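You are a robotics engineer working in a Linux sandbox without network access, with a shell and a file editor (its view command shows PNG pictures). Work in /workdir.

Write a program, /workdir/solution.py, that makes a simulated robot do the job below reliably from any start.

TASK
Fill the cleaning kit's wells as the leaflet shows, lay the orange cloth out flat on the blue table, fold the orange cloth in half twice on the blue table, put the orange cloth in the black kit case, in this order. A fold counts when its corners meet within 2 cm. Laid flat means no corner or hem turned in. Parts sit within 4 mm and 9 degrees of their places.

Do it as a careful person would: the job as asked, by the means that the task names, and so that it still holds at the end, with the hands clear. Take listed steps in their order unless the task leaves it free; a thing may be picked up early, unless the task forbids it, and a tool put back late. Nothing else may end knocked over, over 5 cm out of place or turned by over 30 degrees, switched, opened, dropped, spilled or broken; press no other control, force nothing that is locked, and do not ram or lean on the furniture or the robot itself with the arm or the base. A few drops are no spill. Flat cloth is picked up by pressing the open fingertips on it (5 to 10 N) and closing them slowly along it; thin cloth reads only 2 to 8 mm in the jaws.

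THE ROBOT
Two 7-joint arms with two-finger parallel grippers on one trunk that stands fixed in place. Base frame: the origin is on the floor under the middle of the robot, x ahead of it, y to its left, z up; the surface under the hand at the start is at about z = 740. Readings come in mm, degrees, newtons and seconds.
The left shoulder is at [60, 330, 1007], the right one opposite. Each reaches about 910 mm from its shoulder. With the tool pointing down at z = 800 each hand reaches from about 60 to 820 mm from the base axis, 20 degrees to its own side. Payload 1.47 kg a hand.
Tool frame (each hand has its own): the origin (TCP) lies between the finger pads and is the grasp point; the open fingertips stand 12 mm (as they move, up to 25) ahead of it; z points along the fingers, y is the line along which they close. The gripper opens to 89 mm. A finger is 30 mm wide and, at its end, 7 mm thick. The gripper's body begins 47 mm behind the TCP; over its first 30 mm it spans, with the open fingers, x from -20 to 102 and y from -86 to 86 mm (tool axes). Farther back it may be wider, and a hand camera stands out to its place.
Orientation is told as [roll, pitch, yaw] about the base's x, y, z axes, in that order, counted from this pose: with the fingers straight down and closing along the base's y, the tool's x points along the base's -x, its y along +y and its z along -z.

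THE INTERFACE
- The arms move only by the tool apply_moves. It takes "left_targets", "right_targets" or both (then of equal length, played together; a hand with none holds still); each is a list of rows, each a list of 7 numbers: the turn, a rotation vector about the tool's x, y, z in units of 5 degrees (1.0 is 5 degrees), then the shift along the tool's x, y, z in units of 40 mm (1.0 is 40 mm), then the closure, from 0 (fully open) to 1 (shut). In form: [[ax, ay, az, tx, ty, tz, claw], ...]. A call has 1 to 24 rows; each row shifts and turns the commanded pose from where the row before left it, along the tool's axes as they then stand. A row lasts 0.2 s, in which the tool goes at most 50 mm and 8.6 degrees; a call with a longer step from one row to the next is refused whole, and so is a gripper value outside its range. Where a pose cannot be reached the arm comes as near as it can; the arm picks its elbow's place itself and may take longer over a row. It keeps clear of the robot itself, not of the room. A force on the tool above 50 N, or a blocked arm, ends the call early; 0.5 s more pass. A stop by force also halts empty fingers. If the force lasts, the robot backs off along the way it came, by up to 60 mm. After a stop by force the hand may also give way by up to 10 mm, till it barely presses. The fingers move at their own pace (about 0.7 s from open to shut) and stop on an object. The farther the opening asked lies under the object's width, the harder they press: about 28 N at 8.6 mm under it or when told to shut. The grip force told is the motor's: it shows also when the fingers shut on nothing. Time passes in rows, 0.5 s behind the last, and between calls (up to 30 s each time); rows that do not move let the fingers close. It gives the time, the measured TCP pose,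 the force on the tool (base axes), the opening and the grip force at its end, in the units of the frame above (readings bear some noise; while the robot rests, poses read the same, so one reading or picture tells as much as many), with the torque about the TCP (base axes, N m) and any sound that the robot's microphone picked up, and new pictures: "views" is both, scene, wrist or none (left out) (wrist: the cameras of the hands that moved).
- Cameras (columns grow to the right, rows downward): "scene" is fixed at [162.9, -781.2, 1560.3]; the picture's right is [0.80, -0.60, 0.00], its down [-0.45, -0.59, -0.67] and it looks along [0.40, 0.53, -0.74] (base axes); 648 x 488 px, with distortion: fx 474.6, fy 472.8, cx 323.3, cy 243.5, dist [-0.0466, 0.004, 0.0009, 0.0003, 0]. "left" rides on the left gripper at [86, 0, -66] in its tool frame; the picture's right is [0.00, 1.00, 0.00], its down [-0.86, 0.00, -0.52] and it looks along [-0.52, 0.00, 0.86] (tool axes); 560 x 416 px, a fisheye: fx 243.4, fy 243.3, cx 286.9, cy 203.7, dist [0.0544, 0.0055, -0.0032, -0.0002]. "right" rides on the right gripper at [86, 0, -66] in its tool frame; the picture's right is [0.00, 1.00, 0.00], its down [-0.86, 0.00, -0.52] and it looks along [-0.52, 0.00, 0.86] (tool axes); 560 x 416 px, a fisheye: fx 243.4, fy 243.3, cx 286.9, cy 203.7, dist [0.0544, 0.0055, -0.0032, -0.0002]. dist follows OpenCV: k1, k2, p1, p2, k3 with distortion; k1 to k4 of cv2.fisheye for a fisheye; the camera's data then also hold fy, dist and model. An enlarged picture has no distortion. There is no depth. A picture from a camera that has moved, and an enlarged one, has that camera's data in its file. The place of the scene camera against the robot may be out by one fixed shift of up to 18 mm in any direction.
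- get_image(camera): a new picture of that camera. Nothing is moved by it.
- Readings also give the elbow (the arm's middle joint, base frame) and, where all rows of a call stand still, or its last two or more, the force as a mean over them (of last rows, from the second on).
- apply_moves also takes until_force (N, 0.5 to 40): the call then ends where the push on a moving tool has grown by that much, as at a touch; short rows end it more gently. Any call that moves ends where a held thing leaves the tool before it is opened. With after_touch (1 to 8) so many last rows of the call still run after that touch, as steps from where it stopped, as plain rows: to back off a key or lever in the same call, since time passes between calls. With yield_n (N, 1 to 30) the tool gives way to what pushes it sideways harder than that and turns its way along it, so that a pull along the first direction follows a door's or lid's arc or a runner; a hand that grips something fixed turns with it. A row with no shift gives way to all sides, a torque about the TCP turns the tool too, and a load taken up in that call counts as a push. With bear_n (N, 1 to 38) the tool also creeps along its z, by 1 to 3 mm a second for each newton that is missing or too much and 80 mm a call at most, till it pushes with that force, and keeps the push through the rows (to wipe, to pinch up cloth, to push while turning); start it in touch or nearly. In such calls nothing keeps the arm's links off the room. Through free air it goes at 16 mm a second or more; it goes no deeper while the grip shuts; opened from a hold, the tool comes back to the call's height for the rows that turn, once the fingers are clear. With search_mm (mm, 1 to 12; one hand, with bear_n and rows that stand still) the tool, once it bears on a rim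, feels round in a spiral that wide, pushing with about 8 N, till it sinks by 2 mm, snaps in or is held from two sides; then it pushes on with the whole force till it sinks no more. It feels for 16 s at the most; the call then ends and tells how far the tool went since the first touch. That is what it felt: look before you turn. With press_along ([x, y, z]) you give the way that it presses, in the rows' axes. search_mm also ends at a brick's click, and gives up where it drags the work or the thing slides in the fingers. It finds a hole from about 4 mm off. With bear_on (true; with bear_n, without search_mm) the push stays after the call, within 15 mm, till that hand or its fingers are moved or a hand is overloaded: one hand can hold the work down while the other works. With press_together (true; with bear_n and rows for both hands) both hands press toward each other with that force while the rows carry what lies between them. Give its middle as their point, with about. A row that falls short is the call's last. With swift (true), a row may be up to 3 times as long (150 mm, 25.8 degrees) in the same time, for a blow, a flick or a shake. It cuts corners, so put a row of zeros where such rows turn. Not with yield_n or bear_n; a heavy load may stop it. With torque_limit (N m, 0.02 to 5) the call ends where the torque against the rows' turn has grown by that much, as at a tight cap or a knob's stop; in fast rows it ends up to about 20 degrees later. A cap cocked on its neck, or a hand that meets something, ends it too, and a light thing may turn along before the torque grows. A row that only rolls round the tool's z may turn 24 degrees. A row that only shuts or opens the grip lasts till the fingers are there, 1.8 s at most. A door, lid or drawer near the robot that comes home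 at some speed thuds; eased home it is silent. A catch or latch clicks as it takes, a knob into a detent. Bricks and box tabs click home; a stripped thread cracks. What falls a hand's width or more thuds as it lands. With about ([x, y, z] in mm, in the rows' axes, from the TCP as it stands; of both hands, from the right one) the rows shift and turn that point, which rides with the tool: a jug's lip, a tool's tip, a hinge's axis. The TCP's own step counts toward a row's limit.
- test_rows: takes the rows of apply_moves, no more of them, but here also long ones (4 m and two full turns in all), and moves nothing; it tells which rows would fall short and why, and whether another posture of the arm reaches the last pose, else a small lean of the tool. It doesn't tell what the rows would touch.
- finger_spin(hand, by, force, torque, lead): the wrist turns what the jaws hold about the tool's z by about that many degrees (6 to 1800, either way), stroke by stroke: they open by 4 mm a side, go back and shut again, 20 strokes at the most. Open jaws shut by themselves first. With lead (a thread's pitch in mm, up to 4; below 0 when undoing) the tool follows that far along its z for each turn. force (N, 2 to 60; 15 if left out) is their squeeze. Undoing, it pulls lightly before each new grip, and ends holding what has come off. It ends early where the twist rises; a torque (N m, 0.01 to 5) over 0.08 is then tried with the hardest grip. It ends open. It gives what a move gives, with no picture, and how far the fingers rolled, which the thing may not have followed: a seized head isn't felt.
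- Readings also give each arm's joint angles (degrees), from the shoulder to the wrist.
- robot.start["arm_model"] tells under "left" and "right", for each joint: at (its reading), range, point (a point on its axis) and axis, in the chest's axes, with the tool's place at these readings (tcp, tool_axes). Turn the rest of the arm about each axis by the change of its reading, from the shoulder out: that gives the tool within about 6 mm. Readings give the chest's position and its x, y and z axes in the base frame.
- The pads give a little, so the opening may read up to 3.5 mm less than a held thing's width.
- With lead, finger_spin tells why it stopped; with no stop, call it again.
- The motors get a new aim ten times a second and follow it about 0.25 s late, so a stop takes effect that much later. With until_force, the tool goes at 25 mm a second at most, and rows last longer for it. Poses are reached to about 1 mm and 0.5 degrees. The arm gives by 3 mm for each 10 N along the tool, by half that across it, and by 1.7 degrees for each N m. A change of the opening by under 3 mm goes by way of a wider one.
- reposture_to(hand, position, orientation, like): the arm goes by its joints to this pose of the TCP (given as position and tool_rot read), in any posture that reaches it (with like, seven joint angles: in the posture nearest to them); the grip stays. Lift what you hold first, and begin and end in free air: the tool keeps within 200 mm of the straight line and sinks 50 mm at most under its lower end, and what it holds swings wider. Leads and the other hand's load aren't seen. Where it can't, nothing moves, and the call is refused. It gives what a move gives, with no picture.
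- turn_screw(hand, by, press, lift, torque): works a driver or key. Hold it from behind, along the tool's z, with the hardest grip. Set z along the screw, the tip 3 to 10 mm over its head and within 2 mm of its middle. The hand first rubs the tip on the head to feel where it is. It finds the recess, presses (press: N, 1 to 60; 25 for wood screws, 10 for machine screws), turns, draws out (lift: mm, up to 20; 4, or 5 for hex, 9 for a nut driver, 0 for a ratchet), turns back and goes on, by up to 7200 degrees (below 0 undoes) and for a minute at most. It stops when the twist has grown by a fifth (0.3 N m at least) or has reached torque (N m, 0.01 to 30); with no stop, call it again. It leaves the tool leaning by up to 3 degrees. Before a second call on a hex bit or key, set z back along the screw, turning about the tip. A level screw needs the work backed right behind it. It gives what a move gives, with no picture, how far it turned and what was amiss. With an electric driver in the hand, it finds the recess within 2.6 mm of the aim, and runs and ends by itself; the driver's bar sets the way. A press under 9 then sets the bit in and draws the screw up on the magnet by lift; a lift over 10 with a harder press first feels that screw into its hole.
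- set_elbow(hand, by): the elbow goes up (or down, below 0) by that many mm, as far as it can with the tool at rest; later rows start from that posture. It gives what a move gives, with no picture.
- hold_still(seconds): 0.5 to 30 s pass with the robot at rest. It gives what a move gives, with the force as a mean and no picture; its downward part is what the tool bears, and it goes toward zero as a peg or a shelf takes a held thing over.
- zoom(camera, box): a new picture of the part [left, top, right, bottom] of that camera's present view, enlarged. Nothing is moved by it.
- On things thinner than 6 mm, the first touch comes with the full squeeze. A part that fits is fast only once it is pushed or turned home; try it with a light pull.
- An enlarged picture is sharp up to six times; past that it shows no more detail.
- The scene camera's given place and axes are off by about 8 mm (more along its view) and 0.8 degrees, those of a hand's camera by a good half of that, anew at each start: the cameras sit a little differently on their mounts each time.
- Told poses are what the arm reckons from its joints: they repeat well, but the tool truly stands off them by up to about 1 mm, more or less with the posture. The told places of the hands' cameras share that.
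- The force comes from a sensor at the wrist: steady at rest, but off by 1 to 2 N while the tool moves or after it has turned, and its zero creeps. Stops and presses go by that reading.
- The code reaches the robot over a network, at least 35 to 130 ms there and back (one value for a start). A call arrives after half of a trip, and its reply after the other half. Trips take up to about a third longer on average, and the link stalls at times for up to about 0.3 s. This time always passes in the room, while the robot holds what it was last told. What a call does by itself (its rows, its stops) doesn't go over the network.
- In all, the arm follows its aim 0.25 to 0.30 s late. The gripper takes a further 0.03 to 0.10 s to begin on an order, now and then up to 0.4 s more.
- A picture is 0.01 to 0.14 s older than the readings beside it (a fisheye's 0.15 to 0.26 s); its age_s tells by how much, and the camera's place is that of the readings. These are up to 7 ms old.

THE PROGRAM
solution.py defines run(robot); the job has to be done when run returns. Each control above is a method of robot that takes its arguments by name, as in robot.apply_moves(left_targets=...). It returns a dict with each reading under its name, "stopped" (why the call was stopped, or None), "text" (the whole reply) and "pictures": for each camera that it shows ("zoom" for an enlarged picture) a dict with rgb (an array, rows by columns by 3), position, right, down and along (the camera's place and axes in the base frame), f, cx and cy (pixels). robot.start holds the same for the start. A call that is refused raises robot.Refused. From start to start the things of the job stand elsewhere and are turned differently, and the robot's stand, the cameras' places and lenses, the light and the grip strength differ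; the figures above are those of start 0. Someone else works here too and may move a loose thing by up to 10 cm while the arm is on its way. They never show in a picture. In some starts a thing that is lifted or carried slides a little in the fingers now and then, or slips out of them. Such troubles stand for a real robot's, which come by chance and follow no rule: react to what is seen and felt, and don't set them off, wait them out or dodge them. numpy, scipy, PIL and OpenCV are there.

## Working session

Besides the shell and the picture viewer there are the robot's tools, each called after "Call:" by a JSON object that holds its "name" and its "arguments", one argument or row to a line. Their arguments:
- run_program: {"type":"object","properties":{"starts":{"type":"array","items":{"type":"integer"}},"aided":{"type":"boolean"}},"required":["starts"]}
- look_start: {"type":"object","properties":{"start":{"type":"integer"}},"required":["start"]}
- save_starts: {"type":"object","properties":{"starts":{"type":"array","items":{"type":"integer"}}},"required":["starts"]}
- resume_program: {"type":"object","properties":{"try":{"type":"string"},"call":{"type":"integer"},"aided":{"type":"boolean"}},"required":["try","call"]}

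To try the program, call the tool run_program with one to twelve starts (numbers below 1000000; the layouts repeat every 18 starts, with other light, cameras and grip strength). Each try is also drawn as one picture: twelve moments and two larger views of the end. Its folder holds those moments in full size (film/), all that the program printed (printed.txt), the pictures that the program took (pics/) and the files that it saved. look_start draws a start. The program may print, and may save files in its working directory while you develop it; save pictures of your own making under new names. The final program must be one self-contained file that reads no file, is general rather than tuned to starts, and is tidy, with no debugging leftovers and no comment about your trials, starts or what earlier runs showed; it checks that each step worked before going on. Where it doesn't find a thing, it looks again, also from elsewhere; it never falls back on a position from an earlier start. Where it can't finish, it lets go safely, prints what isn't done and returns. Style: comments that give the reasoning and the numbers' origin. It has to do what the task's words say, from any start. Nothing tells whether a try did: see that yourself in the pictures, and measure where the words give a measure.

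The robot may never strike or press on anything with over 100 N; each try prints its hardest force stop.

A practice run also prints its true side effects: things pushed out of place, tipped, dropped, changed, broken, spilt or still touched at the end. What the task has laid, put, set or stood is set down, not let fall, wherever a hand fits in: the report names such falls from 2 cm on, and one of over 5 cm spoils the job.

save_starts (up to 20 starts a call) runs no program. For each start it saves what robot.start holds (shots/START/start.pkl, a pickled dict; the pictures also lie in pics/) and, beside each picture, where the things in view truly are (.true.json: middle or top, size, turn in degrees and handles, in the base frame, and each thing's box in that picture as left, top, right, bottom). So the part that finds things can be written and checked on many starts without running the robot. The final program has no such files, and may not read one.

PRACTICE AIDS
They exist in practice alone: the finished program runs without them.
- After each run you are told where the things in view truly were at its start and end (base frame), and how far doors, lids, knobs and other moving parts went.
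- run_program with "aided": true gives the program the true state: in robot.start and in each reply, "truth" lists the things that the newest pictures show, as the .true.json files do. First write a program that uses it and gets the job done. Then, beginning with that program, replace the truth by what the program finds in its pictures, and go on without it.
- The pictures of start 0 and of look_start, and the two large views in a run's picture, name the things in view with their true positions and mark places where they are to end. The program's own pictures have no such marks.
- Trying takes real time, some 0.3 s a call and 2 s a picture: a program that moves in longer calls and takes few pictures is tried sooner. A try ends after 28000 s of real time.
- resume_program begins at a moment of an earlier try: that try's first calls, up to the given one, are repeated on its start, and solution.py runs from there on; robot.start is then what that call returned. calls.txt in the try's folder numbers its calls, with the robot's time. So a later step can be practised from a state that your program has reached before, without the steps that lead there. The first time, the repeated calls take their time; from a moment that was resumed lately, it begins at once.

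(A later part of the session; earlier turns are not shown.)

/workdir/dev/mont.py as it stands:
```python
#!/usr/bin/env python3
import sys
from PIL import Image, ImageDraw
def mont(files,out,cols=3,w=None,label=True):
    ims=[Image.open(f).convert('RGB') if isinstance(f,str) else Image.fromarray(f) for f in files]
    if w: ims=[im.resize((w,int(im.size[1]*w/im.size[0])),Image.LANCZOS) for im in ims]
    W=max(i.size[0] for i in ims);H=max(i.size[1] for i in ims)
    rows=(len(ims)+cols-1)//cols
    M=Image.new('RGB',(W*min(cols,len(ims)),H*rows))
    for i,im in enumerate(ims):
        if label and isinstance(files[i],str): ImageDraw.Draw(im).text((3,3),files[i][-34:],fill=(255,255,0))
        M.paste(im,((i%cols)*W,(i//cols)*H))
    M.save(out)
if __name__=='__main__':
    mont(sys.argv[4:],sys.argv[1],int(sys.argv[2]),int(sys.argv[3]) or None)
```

```bash
cd /workdir && cmp solution.py final_072.py && echo same; ls runs | tail -20; ls runs/072_start299 runs/072_start299/film; ls runs/072_start299/pics | tail -8; tail -30 runs/072_start299/printed.txt
```

```text
same
071_start279
071_start280
071_start281
071_start283
071_start284
071_start287
071_start288
071_start293
072_start294
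072_start295
072_start296
072_start297
072_start298
072_start299
072_start300
072_start301
072_start302
072_start303
072_start304
072_start305
runs/072_start299:
calls.txt
film
film.png
pics
printed.txt
solution.py

runs/072_start299/film:
00_0s.png
01_18s.png
02_69s.png
03_94s.png
04_127s.png
05_162s.png
06_235s.png
07_294s.png
08_372s.png
09_466s.png
10_642s.png
11_737s.png
364_zoom.json
364_zoom.png
374_zoom.json
374_zoom.png
376_zoom.json
376_zoom.png
378_zoom.json
378_zoom.png
all done
```

View /workdir/runs/072_start299/film.png

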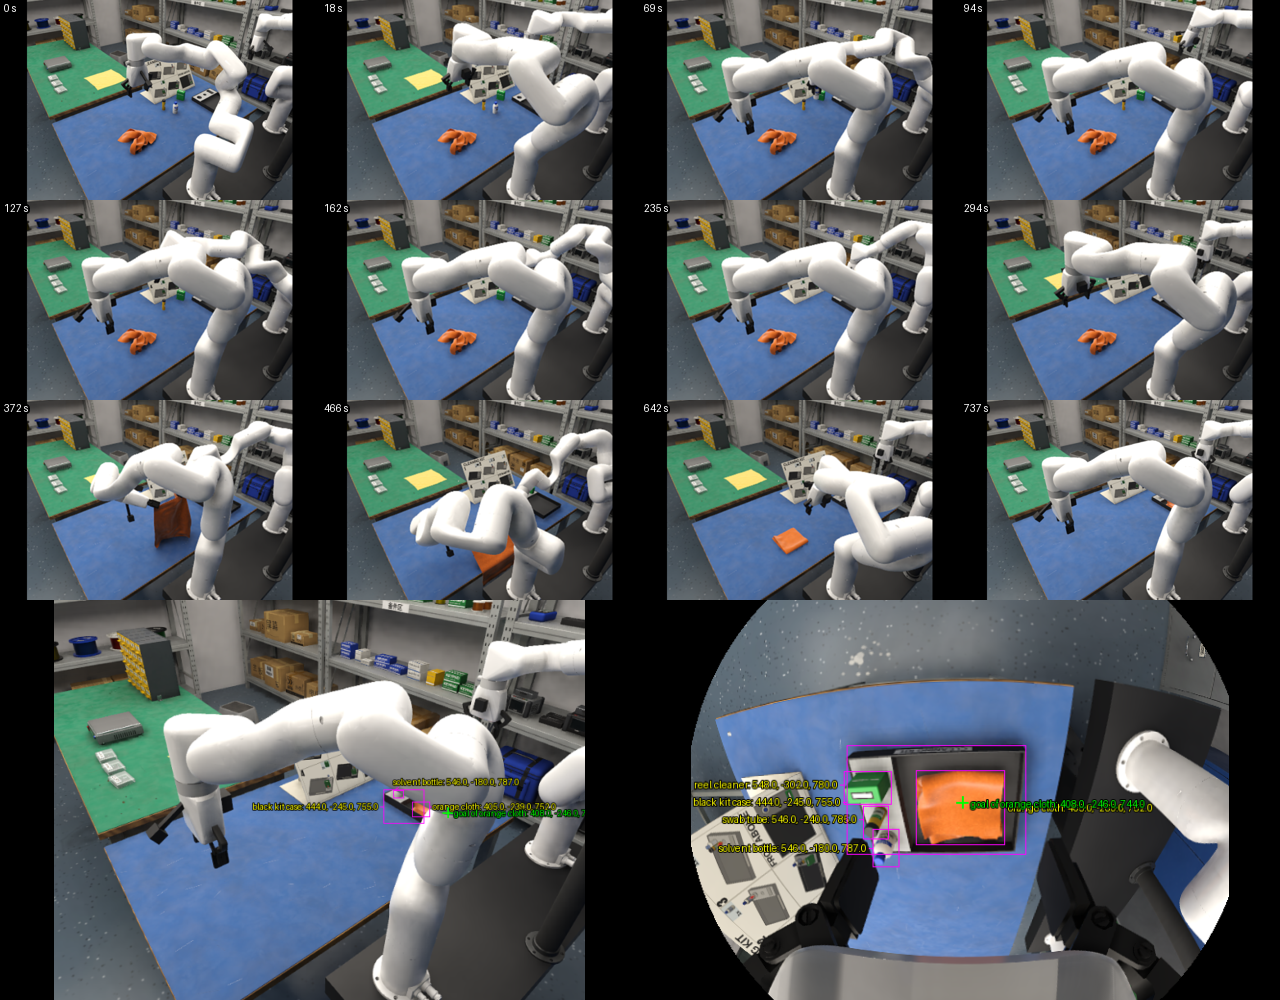

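```bash
cd /workdir && ls runs/072_start299/pics/*.png | tail -6; python3 dev/mont.py pics/a.png 2 640 $(ls runs/072_start299/pics/*.png | tail -6)
```

```text
runs/072_start299/pics/355_zoom.png
runs/072_start299/pics/359_zoom.png
runs/072_start299/pics/364_zoom.png
runs/072_start299/pics/374_zoom.png
runs/072_start299/pics/376_zoom.png
runs/072_start299/pics/378_zoom.png
```

View /workdir/pics/a.png

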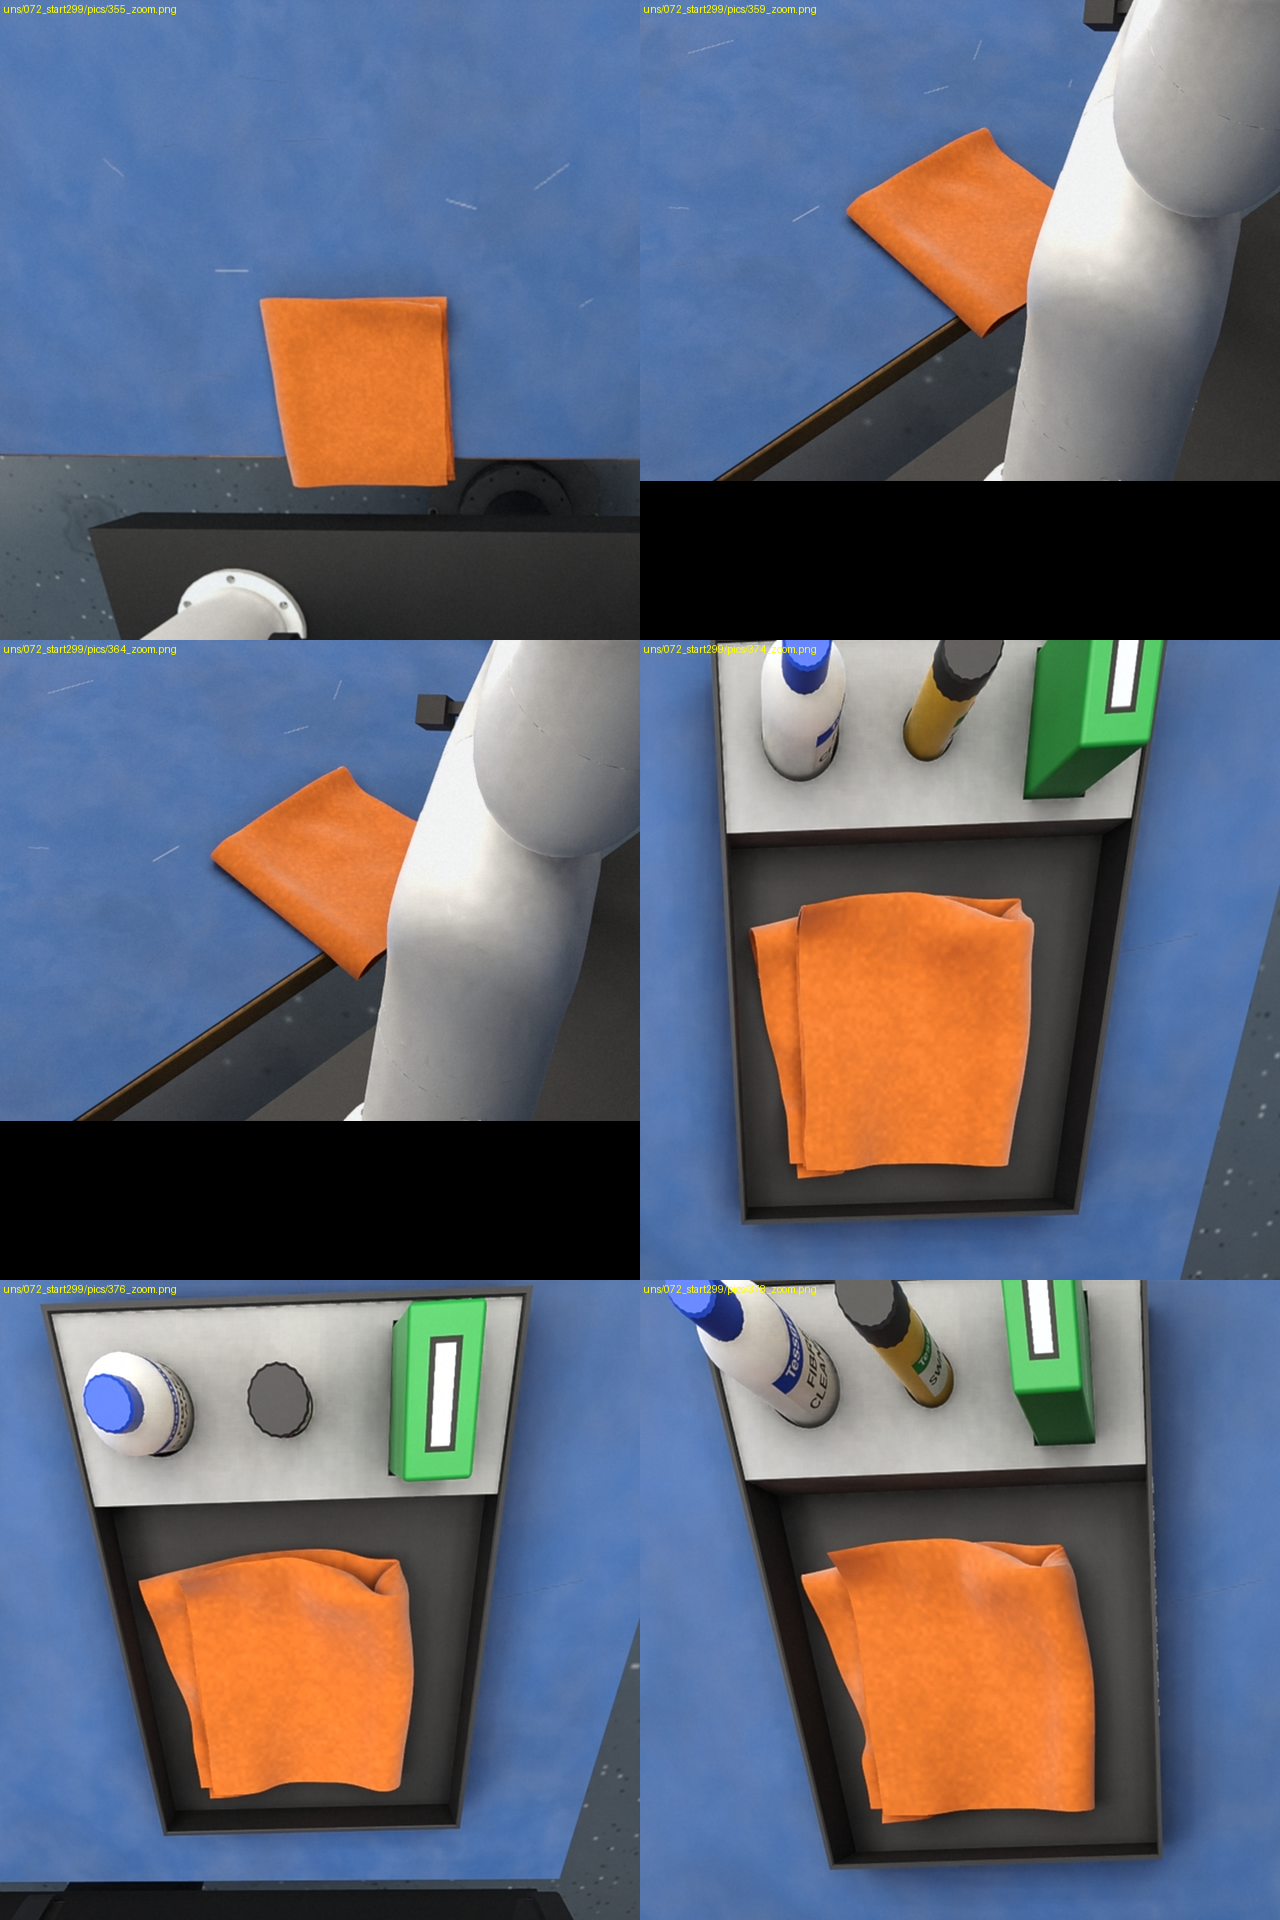

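```bash
cd /workdir && files=""; for s in $(seq 294 305); do f=$(ls runs/072_start$s/pics/*.png | sort -t/ -k4 -n | tail -3 | head -1); files="$files $f"; done; echo $files; python3 dev/mont.py pics/a.png 4 480 $files; grep -n "def " src/p4*.py src/p5*.py
```

```text
runs/072_start294/pics/400_zoom.png runs/072_start295/pics/383_zoom.png runs/072_start296/pics/361_zoom.png runs/072_start297/pics/373_zoom.png runs/072_start298/pics/374_zoom.png runs/072_start299/pics/374_zoom.png runs/072_start300/pics/381_zoom.png runs/072_start301/pics/428_zoom.png runs/072_start302/pics/722_zoom.png runs/072_start303/pics/385_zoom.png runs/072_start304/pics/1113_zoom.png runs/072_start305/pics/375_zoom.png
src/p4_cloth.py:13:def bell(value, width):
src/p4_cloth.py:20:    def swing(self):
src/p4_cloth.py:25:def aligned(pics, grid):
src/p4_cloth.py:29:    def moved(shifts):
src/p4_cloth.py:32:    def misfit(shifts):
src/p4_cloth.py:40:def largest_patch(mask):
src/p4_cloth.py:45:def evenly(loop):
src/p4_cloth.py:55:    def __init__(self, pics, grid):
src/p4_cloth.py:78:    def depth(self, xy):
src/p4_cloth.py:81:    def edges(self, first, last):
src/p4_cloth.py:91:    def corners(self):
src/p4_cloth.py:107:    def hems(self):
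src/p4_cloth.py:126:    def hem_end(self, corner, sense):
src/p4_cloth.py:138:    def inner_spots(self):
src/p4_cloth.py:145:    def quad(self):
src/p4_cloth.py:160:    def sides(self):
src/p4_cloth.py:165:    def lacks(self):
src/p4_cloth.py:169:    def stray(self, number):
src/p4_cloth.py:177:    def is_flat(self):
src/p4_cloth.py:182:def near_edge(pics, grid, guess):
src/p4_cloth.py:194:def cloth_in(pic, grid):
src/p4_cloth.py:213:    def __init__(self, arms, eyes, table, case, seen):
src/p4_cloth.py:227:    def feel_edge(self, x, y):
src/p4_cloth.py:242:    def lean_right(self, q):
src/p4_cloth.py:248:    def look(self, hand='left', half=270.0, height=450.0):
src/p4_cloth.py:271:    def pluck(self, hand, xy, yaw):
src/p4_cloth.py:278:    def holds(self, hand):
src/p4_cloth.py:281:    def check_hold(self, hands):
src/p4_cloth.py:285:    def carry(self, paths, **options):
src/p4_cloth.py:289:    def drop(self):
src/p4_cloth.py:308:    def back_out(self, hand):
src/p4_cloth.py:318:    def lay_flat(self, folded):
src/p4_cloth.py:356:    def spots(self, shape):
src/p4_cloth.py:361:    def fetch(self, shape):
src/p4_cloth.py:363:        def from_walls(xy):
src/p4_cloth.py:372:    def draw_back(self, shape):
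src/p4_cloth.py:378:    def smooth(self, shape):
src/p4_cloth.py:395:    def press(self, poses, gap, force):
src/p4_cloth.py:405:    def lay_by_one(self, shape, in_vain):
src/p4_cloth.py:414:        def merit(spot):
src/p4_cloth.py:435:    def has_room(self, xy):
src/p4_cloth.py:439:    def lay_by_hem(self, hem, shape):
src/p4_cloth.py:464:    def slide(self, paths, gap):
src/p4_cloth.py:472:    def push(self, xy, goal, angle):
src/p4_cloth.py:479:    def pulling(self, hem, y):
src/p4_cloth.py:502:    def can_pull(self, hem):
src/p4_cloth.py:508:    def pull(self, hem, y):
src/p4_cloth.py:515:    def take_at_edge(self, shape, side, hands=HANDS):
src/p4_cloth.py:554:    def far_edge(self, grid):
src/p4_cloth.py:564:    def lower_finger(self, hand, corner, gap, depth, away, z):
src/p4_cloth.py:573:    def get_ready(self, corners):
src/p4_cloth.py:586:    def take(self, corners, layers):
src/p4_cloth.py:595:        def go(stops, step):
src/p4_cloth.py:614:    def withdraw(self, hands, by=30.0):
src/p4_cloth.py:627:    def fold(self, shape, side, slack):
src/p4_cloth.py:666:    def stow(self, shape, slack):
src/p5_run.py:5:def do_job(arms, to_do):
src/p5_run.py:35:def run(robot):
```

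View /workdir/pics/a.png

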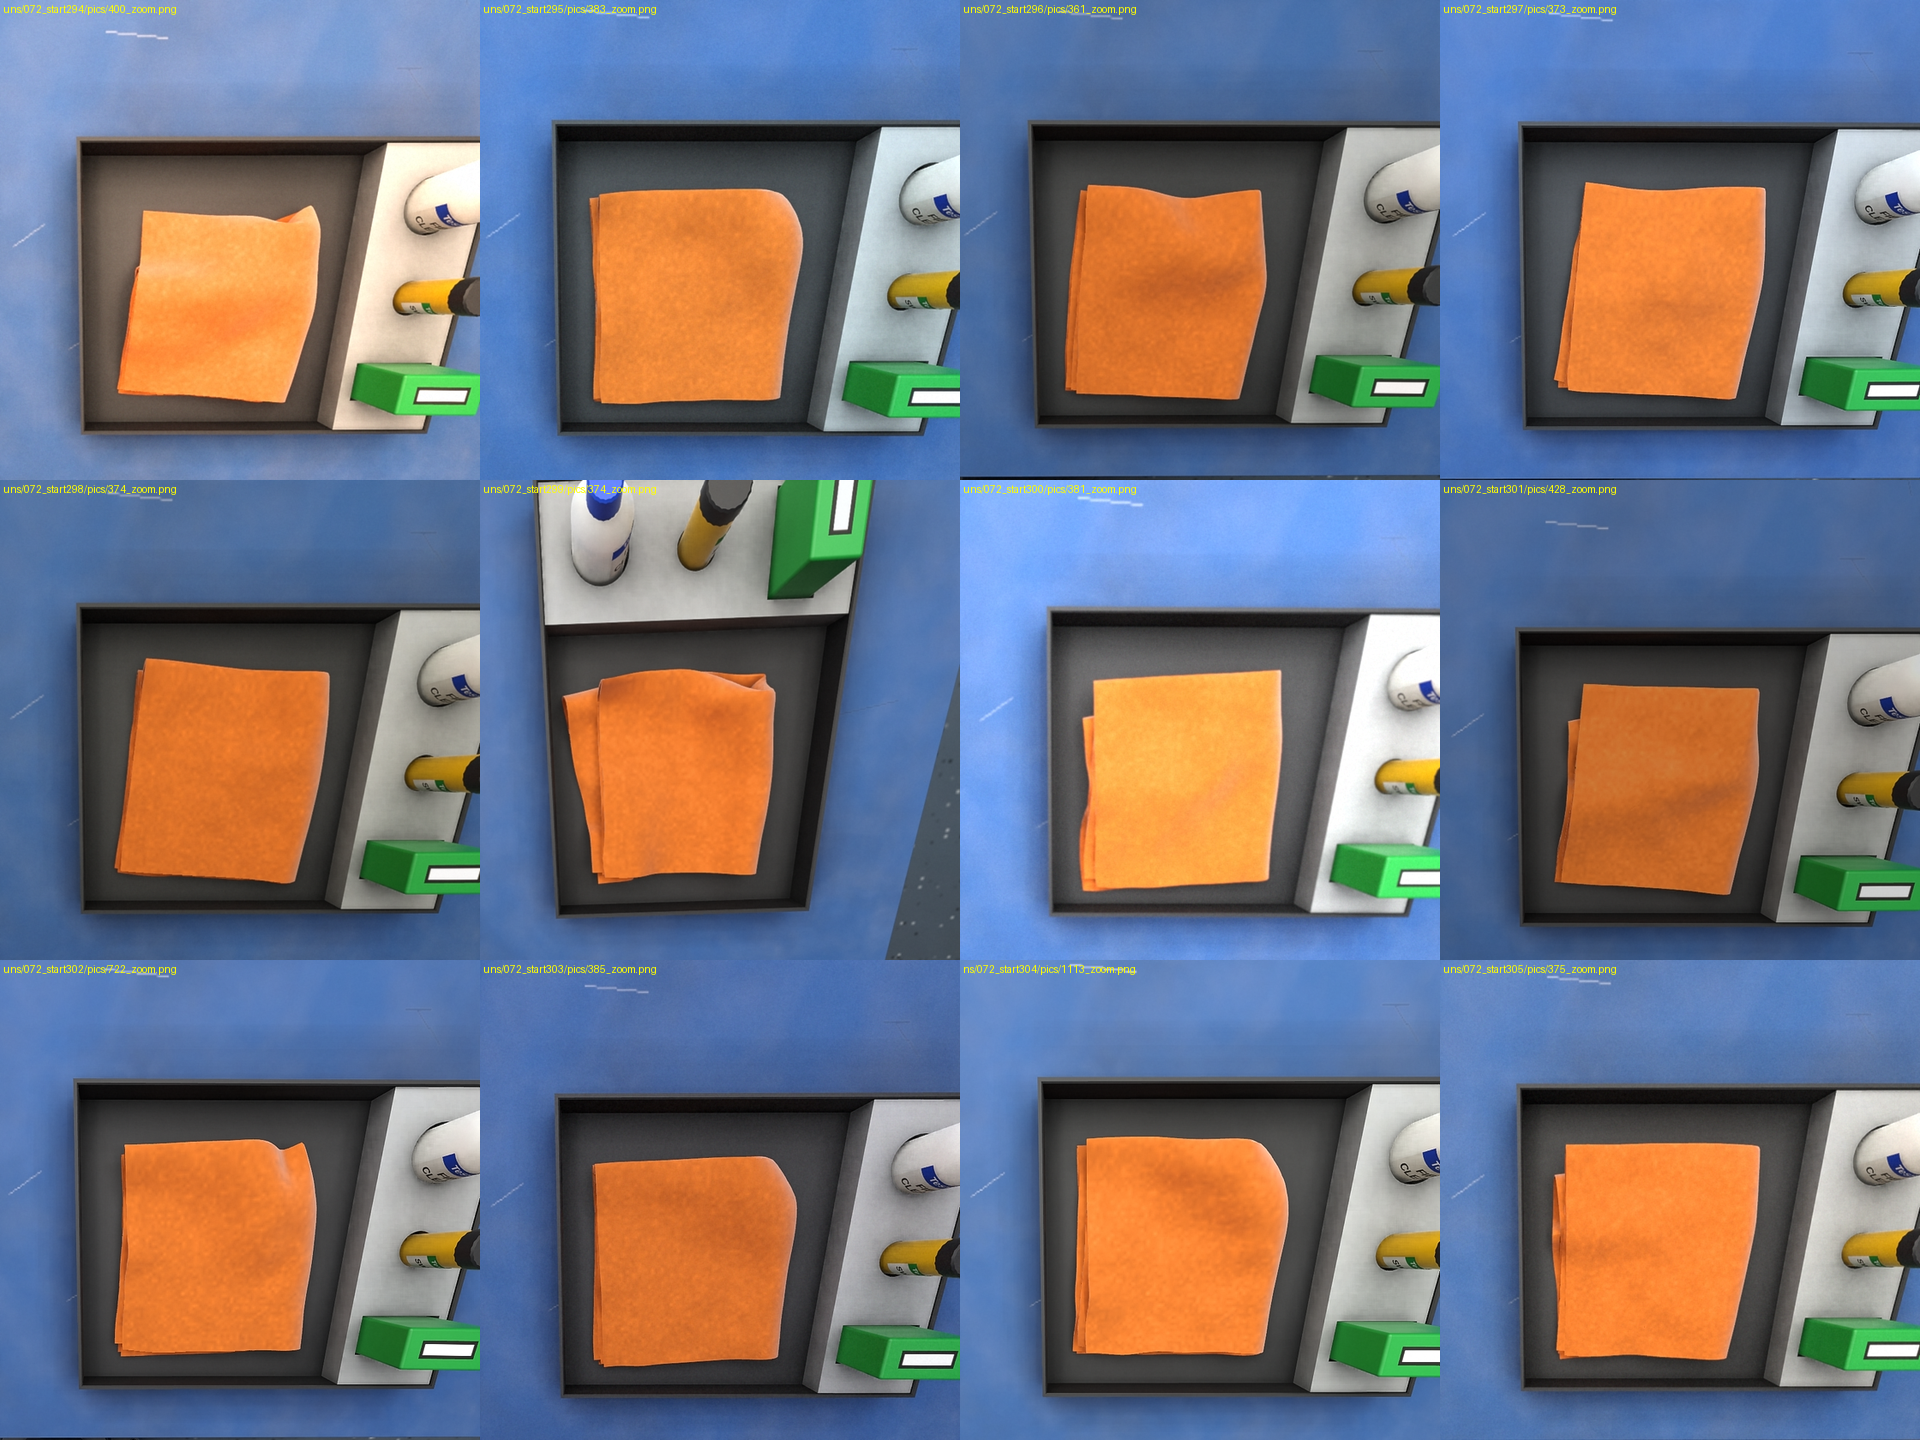

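```bash
cd /workdir && sed -n 1,320p src/p4_cloth.py
```

```text
# ------------------------------------------------------------------------ seeing the cloth

SIDE = 297.0  # of the square cloth, measured lying flat
FAR, LEFT, NEAR, RIGHT = range(4)  # its sides

# A place to pinch: a point of the edge, the way into the cloth, how much it looks like a
# corner (0 to 1), and how far along the outline it lies.
Spot = namedtuple('Spot', 'xy inward quality along', defaults=[1.0, 0])


def bell(value, width):
    return np.exp(-0.5 * (value / width) ** 2)


class Hem(namedtuple('Hem', 'left right length score', defaults=[1.0])):
    """Its two ends are spots, named as they lie once the hem faces the robot."""

    def swing(self):
        """Its angle to the table's near edge."""
        return wrap(heading(self.left.xy - self.right.xy) - 90)


def aligned(pics, grid):
    """Shift each camera so that the bare table coincides: postures leave errors of up to 3 mm."""
    matches = [(i, j, table_matches(pics[i], pics[j], grid)) for i, j in combinations(range(len(pics)), 2)]

    def moved(shifts):
        return [remounted(pic, shift) for pic, shift in zip(pics, shifts.reshape(-1, 6))]

    def misfit(shifts):
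        now = moved(shifts)
        prior = shifts.reshape(-1, 6) / [3, 3, 3, 0.5, 0.5, 0.5]
        return np.concatenate([mismatch(now[i], now[j], pairs) for i, j, pairs in matches] + [prior.ravel()])

    return moved(robust_fit(misfit, np.zeros(6 * len(pics))))


def largest_patch(mask):
    contours, _ = cv2.findContours(mask.astype(np.uint8), cv2.RETR_EXTERNAL, cv2.CHAIN_APPROX_NONE)
    return max(contours, key=cv2.contourArea, default=None)


def evenly(loop):
    """A closed curve resampled to points 1 mm apart in plan."""
    loop = np.vstack([loop, loop[:1]])
    run_length = np.append(0, np.cumsum(norm(np.diff(loop[:, :2], axis=0))))
    return np.column_stack([np.interp(np.arange(run_length[-1]), run_length, column) for column in loop.T])


class Shape:
    """The cloth's outline, anticlockwise, with each point's height over the table."""

    def __init__(self, pics, grid):
        depths = []  # for each picture, how deep each place on the table lies in the cloth's silhouette
        for pic in pics:
            contour = largest_patch(grid.share(pic, 'orange') > 0.5)
            mask = cv2.drawContours(np.zeros(grid.xy.shape[:2], np.uint8), [contour], 0, 1, -1)
            inner, outer = (cv2.distanceTransform(m, cv2.DIST_L2, 5) for m in (mask, 1 - mask))
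            depths.append(cv2.GaussianBlur(inner - outer - mask + 0.5, (0, 0), 1))
        loop = evenly(gaussian_filter1d(grid.point(contour[:, 0, ::-1]), 1.2, axis=0, mode='wrap'))
        # A point's height is the one at which it lies on the other silhouettes' edges too.
        heights = np.arange(-3, 70, 0.5)
        pixels = project(pics[-1], at(loop, TABLE_Z))
        trials = np.array([on_plane(pics[-1], pixels, TABLE_Z + height) for height in heights])
        misses = sum(np.minimum(abs(grid.read(depth, on_plane(pic, project(pic, trials), TABLE_Z)[..., :2]) - 0.5), 8)
                     for pic, depth in zip(pics[:-1], depths))
        best = (gaussian_filter1d(misses, 3, axis=1, mode='wrap') + 0.02 * heights[:, None]).argmin(0)
        height = gaussian_filter1d(heights[best], 1.5, mode='wrap')
        points = evenly(on_plane(pics[-1], pixels, TABLE_Z + height[:, None]))
        self.xy, self.height = points[:, :2], points[:, 2] - TABLE_Z
        self.polygon = self.xy.astype(np.float32)
        moments = cv2.moments(self.polygon)
        self.area = moments['m00']
        self.middle = np.array([moments['m10'], moments['m01']]) / self.area

    def depth(self, xy):
        return cv2.pointPolygonTest(self.polygon, (float(xy[0]), float(xy[1])), True)

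    def edges(self, first, last):
        """For every point, the stretch from `first` to `last` mm further on: its start, its
        way, and how much it looks like a hem, which is straight and lies on the table."""
        steps = np.linspace(first, last, 13).astype(int)
        points = np.array([np.roll(self.xy, -step, 0) for step in steps])
        way = unit(points[-1] - points[0])
        stray = abs(cross(points - points[0], way)).max(0)
        height = np.median([np.roll(self.height, -step) for step in steps], 0)
        return points[0], way, bell(stray, 5) * (0.25 + 0.75 * bell(np.maximum(height - 3, 0), 6))

    def corners(self):
        """Likely corners, best first. A creased tip is blunt, so hems that stop short count too."""
        found = []
        for short, trust in ((4, 1.0), (14, 0.85), (26, 0.7)):
            (a, way_a, hem_a), (b, way_b, hem_b) = (self.edges(s * short, s * (short + 36)) for s in (1, -1))
            sine = np.maximum(cross(way_a, way_b), 0.3)
            angle = np.degrees(np.arctan2(cross(way_a, way_b), np.sum(way_a * way_b, 1))) % 360
            back_a, back_b = cross(a - b, way_b) / sine, cross(a - b, way_a) / sine
            quality = trust * hem_a * hem_b * bell(angle - 90, 15) * bell(back_a - back_b, 15)
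            found += map(Spot, a - way_a * back_a[:, None], unit(way_a + way_b), quality, range(len(a)))
        spots = []
        for spot in sorted((s for s in found if s.quality > 0.005), key=lambda s: -s.quality):
            if all(abs(wrap(spot.along - other.along, len(self.xy))) > 45 for other in spots):
                spots.append(spot)
        return spots

    def hems(self):
        """The stretches of the outline that look like a hem or a part of one."""
        corners, found = self.corners(), []
        for first, last in permutations(corners, 2):
            length = (last.along - first.along) % len(self.xy)
            points = np.roll(self.xy, -first.along, 0)[:length]
            low = np.mean(np.roll(self.height, -first.along)[:length] < 5)  # a folded edge stands higher
            # Blunt tips and pleats shorten the outline between them, but nothing lengthens it.
            fit = bell(min(length - SIDE + 15, 0), 60) * bell(max(length - SIDE, 0), 15)
            if norm(first.xy - last.xy) > 170 and abs(cross(points - first.xy, unit(last.xy - first.xy))).max() < 70:
                found.append(Hem(first, last, length, first.quality * last.quality * fit * min(0.3 + 1.5 * low, 1)))
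        for corner in corners:
            for sense in (1, -1):
                end = self.hem_end(corner, sense)
                if end:
                    length = norm(end.xy - corner.xy)
                    found.append(Hem(*(corner, end)[::sense], length, 0.6 * corner.quality ** 2 * length / SIDE))
        return found

    def hem_end(self, corner, sense):
        """Where the hem from this corner ends at a fold, if two hands have room on it till there."""
        points = np.take(self.xy, corner.along + sense * np.arange(int(SIDE)), 0, mode='wrap')
        ways = unit(points[14:] - points[:-14])
        bends = sense * cross(ways[:-14], ways[14:])
        sharp = np.flatnonzero(abs(bends[20:]) > 0.4) + 20
        if not len(sharp) or sharp[0] < 128 or bends[sharp[0]] < 0:
            return None
        end = sharp[0] + 14 + bends[sharp[0]:][:16].argmax()
        spot = Spot(points[end], turned(unit(points[end - 45] - points[end - 5]), -45 * sense))
        return spot if self.depth(spot.xy + 55 * spot.inward) > 15 else None

    def inner_spots(self):
        """Spots 52 inside the corners and, for when none can be had, inside the rest of the outline."""
        inward = left_of(unit(np.roll(self.xy, -15, 0) - np.roll(self.xy, 15, 0)))
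        rest = [Spot(self.xy[i], inward[i], norm(self.xy[i] - self.middle) / 5000) for i in range(0, len(inward), 25)]
        spots = [spot._replace(xy=spot.xy + 52 * spot.inward) for spot in self.corners() + rest]
        return [spot for spot in spots if self.depth(spot.xy) > 15] + [Spot(self.middle, inward[0], 0.001)]

    def quad(self):
        """Where the four best straight edges meet: far left, near left, near right, far right."""
        corners = cv2.boxPoints(cv2.minAreaRect(self.polygon)).astype(float)
        corners = np.array(sorted(corners, key=lambda c: heading(c - self.middle) % 360))
        for _ in range(2):
            lines = []
            for a, b in zip(corners, np.roll(corners, -1, 0)):
                probes = a + np.outer(np.linspace(0.14, 0.86, 30), b - a)
                nearest = self.polygon[norm(self.xy - probes[:, None]).argmin(1)]
                way, point = cv2.fitLine(nearest, cv2.DIST_HUBER, 0, 0.01, 0.01).reshape(2, 2)
                lines.append([*left_of(way), left_of(way) @ point])
            pairs = np.stack([np.roll(lines, 1, 0), lines], 1)
            corners = np.array([np.linalg.lstsq(pair[:, :2], pair[:, 2], rcond=None)[0] for pair in pairs], float)
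        return corners

    def sides(self):
        """The lengths of the far, left, near and right sides."""
        corners = self.quad()
        return norm(corners - np.roll(corners, 1, 0))

    def lacks(self):
        """How far the cloth stops short of each corner of its quad."""
        return -np.array([self.depth(corner) for corner in self.quad()])

    def stray(self, number):
        """How far from that corner of the quad a layer's tip shows, by jutting out or by a kink in the outline."""
        corners, before, after = self.quad(), np.roll(self.xy, 4, 0), np.roll(self.xy, -4, 0)
        kink = cross(unit(after - before), self.xy - before)
        jut = cross(self.xy[:, None] - corners, unit(np.roll(corners, -1, 0) - corners)).max(1)
        distances = norm(self.xy - corners[number])[(kink > 1) | (jut > 7)]  # even layers make up to 0.8 and 4
        return distances[distances < 40].max(initial=0)

    def is_flat(self):
        """The cloth is too stiff to turn in less than a hem of 20 mm or a tip of 13."""
        return self.area > 0.96 * SIDE ** 2 and self.sides().min() > SIDE - 12 and self.lacks().max() < 11


def near_edge(pics, grid, guess):
    """The x at which the blue begins, or the guess if the pictures don't show it."""
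    found = []
    for pic in pics:
        blue, seen = grid.share(pic, 'table'), grid.seen(pic) & (grid.share(pic, 'orange') < 0.5)
        rows = np.flatnonzero(abs(grid.xy[:, 0, 0] - guess) < 20)
        if len(rows) > 35:
            clear = seen[rows].all(0) & (blue[rows[:3]].max(0) < 0.1) & (blue[rows[-3:]].min(0) > 0.9)
            found += list(grid.xy[rows[-1], 0, 0] + 0.5 - blue[rows].sum(0)[clear])
    return float(np.median(found)) if len(found) > 60 else guess


def cloth_in(pic, grid):
    """The middle of the cloth as the picture shows it and whether all of it is in view, or None."""
    strip = np.ones((int(9 / grid.cell) | 1, 1))  # the table's brown side passes for orange and shows up to 7 wide
    contour = largest_patch(cv2.morphologyEx(grid.share(pic, 'orange'), cv2.MORPH_OPEN, strip) > 0.5)
    if contour is None or cv2.contourArea(contour) * grid.cell ** 2 < 2000:
        return None
    rows, cols = contour[:, 0, ::-1].T
    in_view = cv2.erode(grid.seen(pic).astype(np.uint8), disc(3), borderValue=0)
    points = grid.xy[rows, cols]
    return (points.min(0) + points.max(0)) / 2, bool(in_view[rows, cols].all())


# ---------------------------------------------------------------------- handling the cloth

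class Cloth:
    """Lays the cloth flat, folds it and stows it."""
    GAP = 55.0  # jaws before a pinch: room for a ridge with flanks of 20 or more
    OVERHANG = 20.0  # so much stands out level over the table's edge; any more of it droops

    def __init__(self, arms, eyes, table, case, seen):
        self.arms, self.eyes, self.table, self.case = arms, eyes, table, case
        self.clearance = table.clearance(case)
        # The work is done at the table's near edge, in a lane where the right hand has 100
        # beside the case and the left wrist stays 300 from its own shoulder.
        beside = case.point(outline(0, CASE_HALF)[0])[:, 1].max() + 100 + SIDE / 2
        lane = self.clearance[:, abs(table.grid.xy[0, :, 1] - beside) < SIDE]
        seen_edge = np.median(table.grid.xy[(lane > 40).argmax(0), 0, 0]) - 40
        self.edge = self.feel_edge(seen_edge, max(beside, 260) - SIDE / 2 + 20)
        self.place = np.array([self.edge + 40 + SIDE / 2, max(beside, 375 - self.edge / 2)])
        self.where = self.place if seen is None else seen
        self.open_way = np.zeros(2)  # from the folded cloth's middle to where its corners lie
        self.missed = []  # where the fingers have closed on nothing since the cloth was last lifted

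    def feel_edge(self, x, y):
        """Touch the table's edge, seen at about x, with the side of a finger, which is 30 wide."""
        arms, hand = self.arms, 'right'
        for away in (30, 60):
            start = by_tips(hand, (x - away, y), -18, 180, (0, 45))
            self.lean_right(start)
            arms.travel({hand: start + 45 * UP}, gaps={hand: 6})
            found = (not arms.feel({hand: start}, step=10, until_force=6)
                     and arms.feel({hand: arms.shifted(hand, (140, 0))}, step=1.25, until_force=3))
            edge = arms.tips(hand)[0] + 15
            arms.move({hand: [arms.shifted(hand, (-12, 0)), arms.shifted(hand, (-12, 0), 80)]}, step=15)
            if found:
                return edge
        raise Setback("the table's edge is not where it was seen")

    def lean_right(self, q):
        """Bring the right hand near a pose at the edge. Rows alone may flip its wrist and drop the elbow."""
        elbow_up = [45, -15, 5, 150, 90, 25, -35]  # the joint angles of that pose by the arm model
        with suppress(Setback):
            self.arms.reposture('right', q + [40, -130, TABLE_Z + 210 - q[2], 0, 0, 0], elbow_up)

    def look(self, hand='left', half=270.0, height=450.0):
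        """Find the cloth's outline, beginning where it was last."""
        self.arms.park(OTHER[hand])
        elsewhere = [self.place + (0, y) for y in (0, 280, -250)]
        for _ in range(6):
            pics = self.eyes.views(hand, self.where, half, height)
            grid = Grid(self.where, half + 60)
            found = [cloth_in(pic, grid) for pic in pics]
            if all(f and f[1] for f in found):
                pics = aligned(pics, grid)
                error = near_edge(pics, grid, self.edge) - self.edge  # up to 6, and a fold would double it
                shape = Shape([dict(pic, position=pic['position'] - (error, 0, 0)) for pic in pics], grid)
                self.where = shape.middle
                return shape
            if any(found):
                self.where = np.mean([f[0] for f in found if f], 0)
            elif elsewhere:
                self.where = elsewhere.pop(0)
            half, height = 330.0, 450.0
        raise Setback('the orange cloth is not to be seen')

    # ---- pinching and letting go

    def pluck(self, hand, xy, yaw):
        """Draw up a ridge between both fingers, which takes the top layer alone."""
        force = self.press({hand: by_tips(hand, xy, 12, yaw, gap=self.GAP)}, self.GAP, 7)
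        self.arms.grip({hand: 0}, rows=12, bear_n=force)
        self.arms.grip({hand: 0})
        self.check_hold([hand])

    def holds(self, hand):
        return self.arms.opening[hand] < 1 and self.arms.gap(hand) > 0.7  # one layer reads 1.5 or more

    def check_hold(self, hands):
        if not all(map(self.holds, hands)):
            raise Setback('the cloth is not in the fingers')

    def carry(self, paths, **options):
        self.arms.move(paths, **options)
        self.check_hold(paths)

    def drop(self):
        """After a setback, lower what is still held onto the table, let go and back out."""
        arms = self.arms
        hands = list(filter(self.holds, HANDS))
        for hand in HANDS:
            if hand not in hands:
                self.back_out(hand)
        if hands:
            held = np.mean([arms.tcp(hand) for hand in hands], 0)
            self.where = held[:2]
            if held[2] > TABLE_Z + 100 and (held[0] < self.edge + 60 or self.case.distance(held[:2]) < 120):
                self.where = self.place  # it hangs up to 420 long, beside the table or over the case
                arms.feel({hand: arms.shifted(hand, self.place - held[:2], TABLE_Z + 420 - held[2]) for hand in hands})
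            arms.feel({hand: arms.shifted(hand, z=min(TABLE_Z + 65 - arms.tcp(hand)[2], 0)) for hand in hands},
                      step=25, until_force=8)
            arms.grip(dict.fromkeys(hands, self.GAP))
            for hand in hands:
                self.back_out(hand)

    def back_out(self, hand):
        """Open the hand, draw it back along its fingers and park it."""
        arms = self.arms
        arms.grip({hand: max(arms.opening[hand], self.GAP)})
        if arms.tcp(hand)[2] < TABLE_Z + 100:
            arms.feel({hand: arms.pose(hand) - [*70 * arms.axes(hand)[:, 2], 0, 0, 0]}, step=15)
        arms.park(hand)

    # ---- laying flat

    def lay_flat(self, folded):
        """Look, make the move that suits what is seen, and so on till the cloth lies flat.
```

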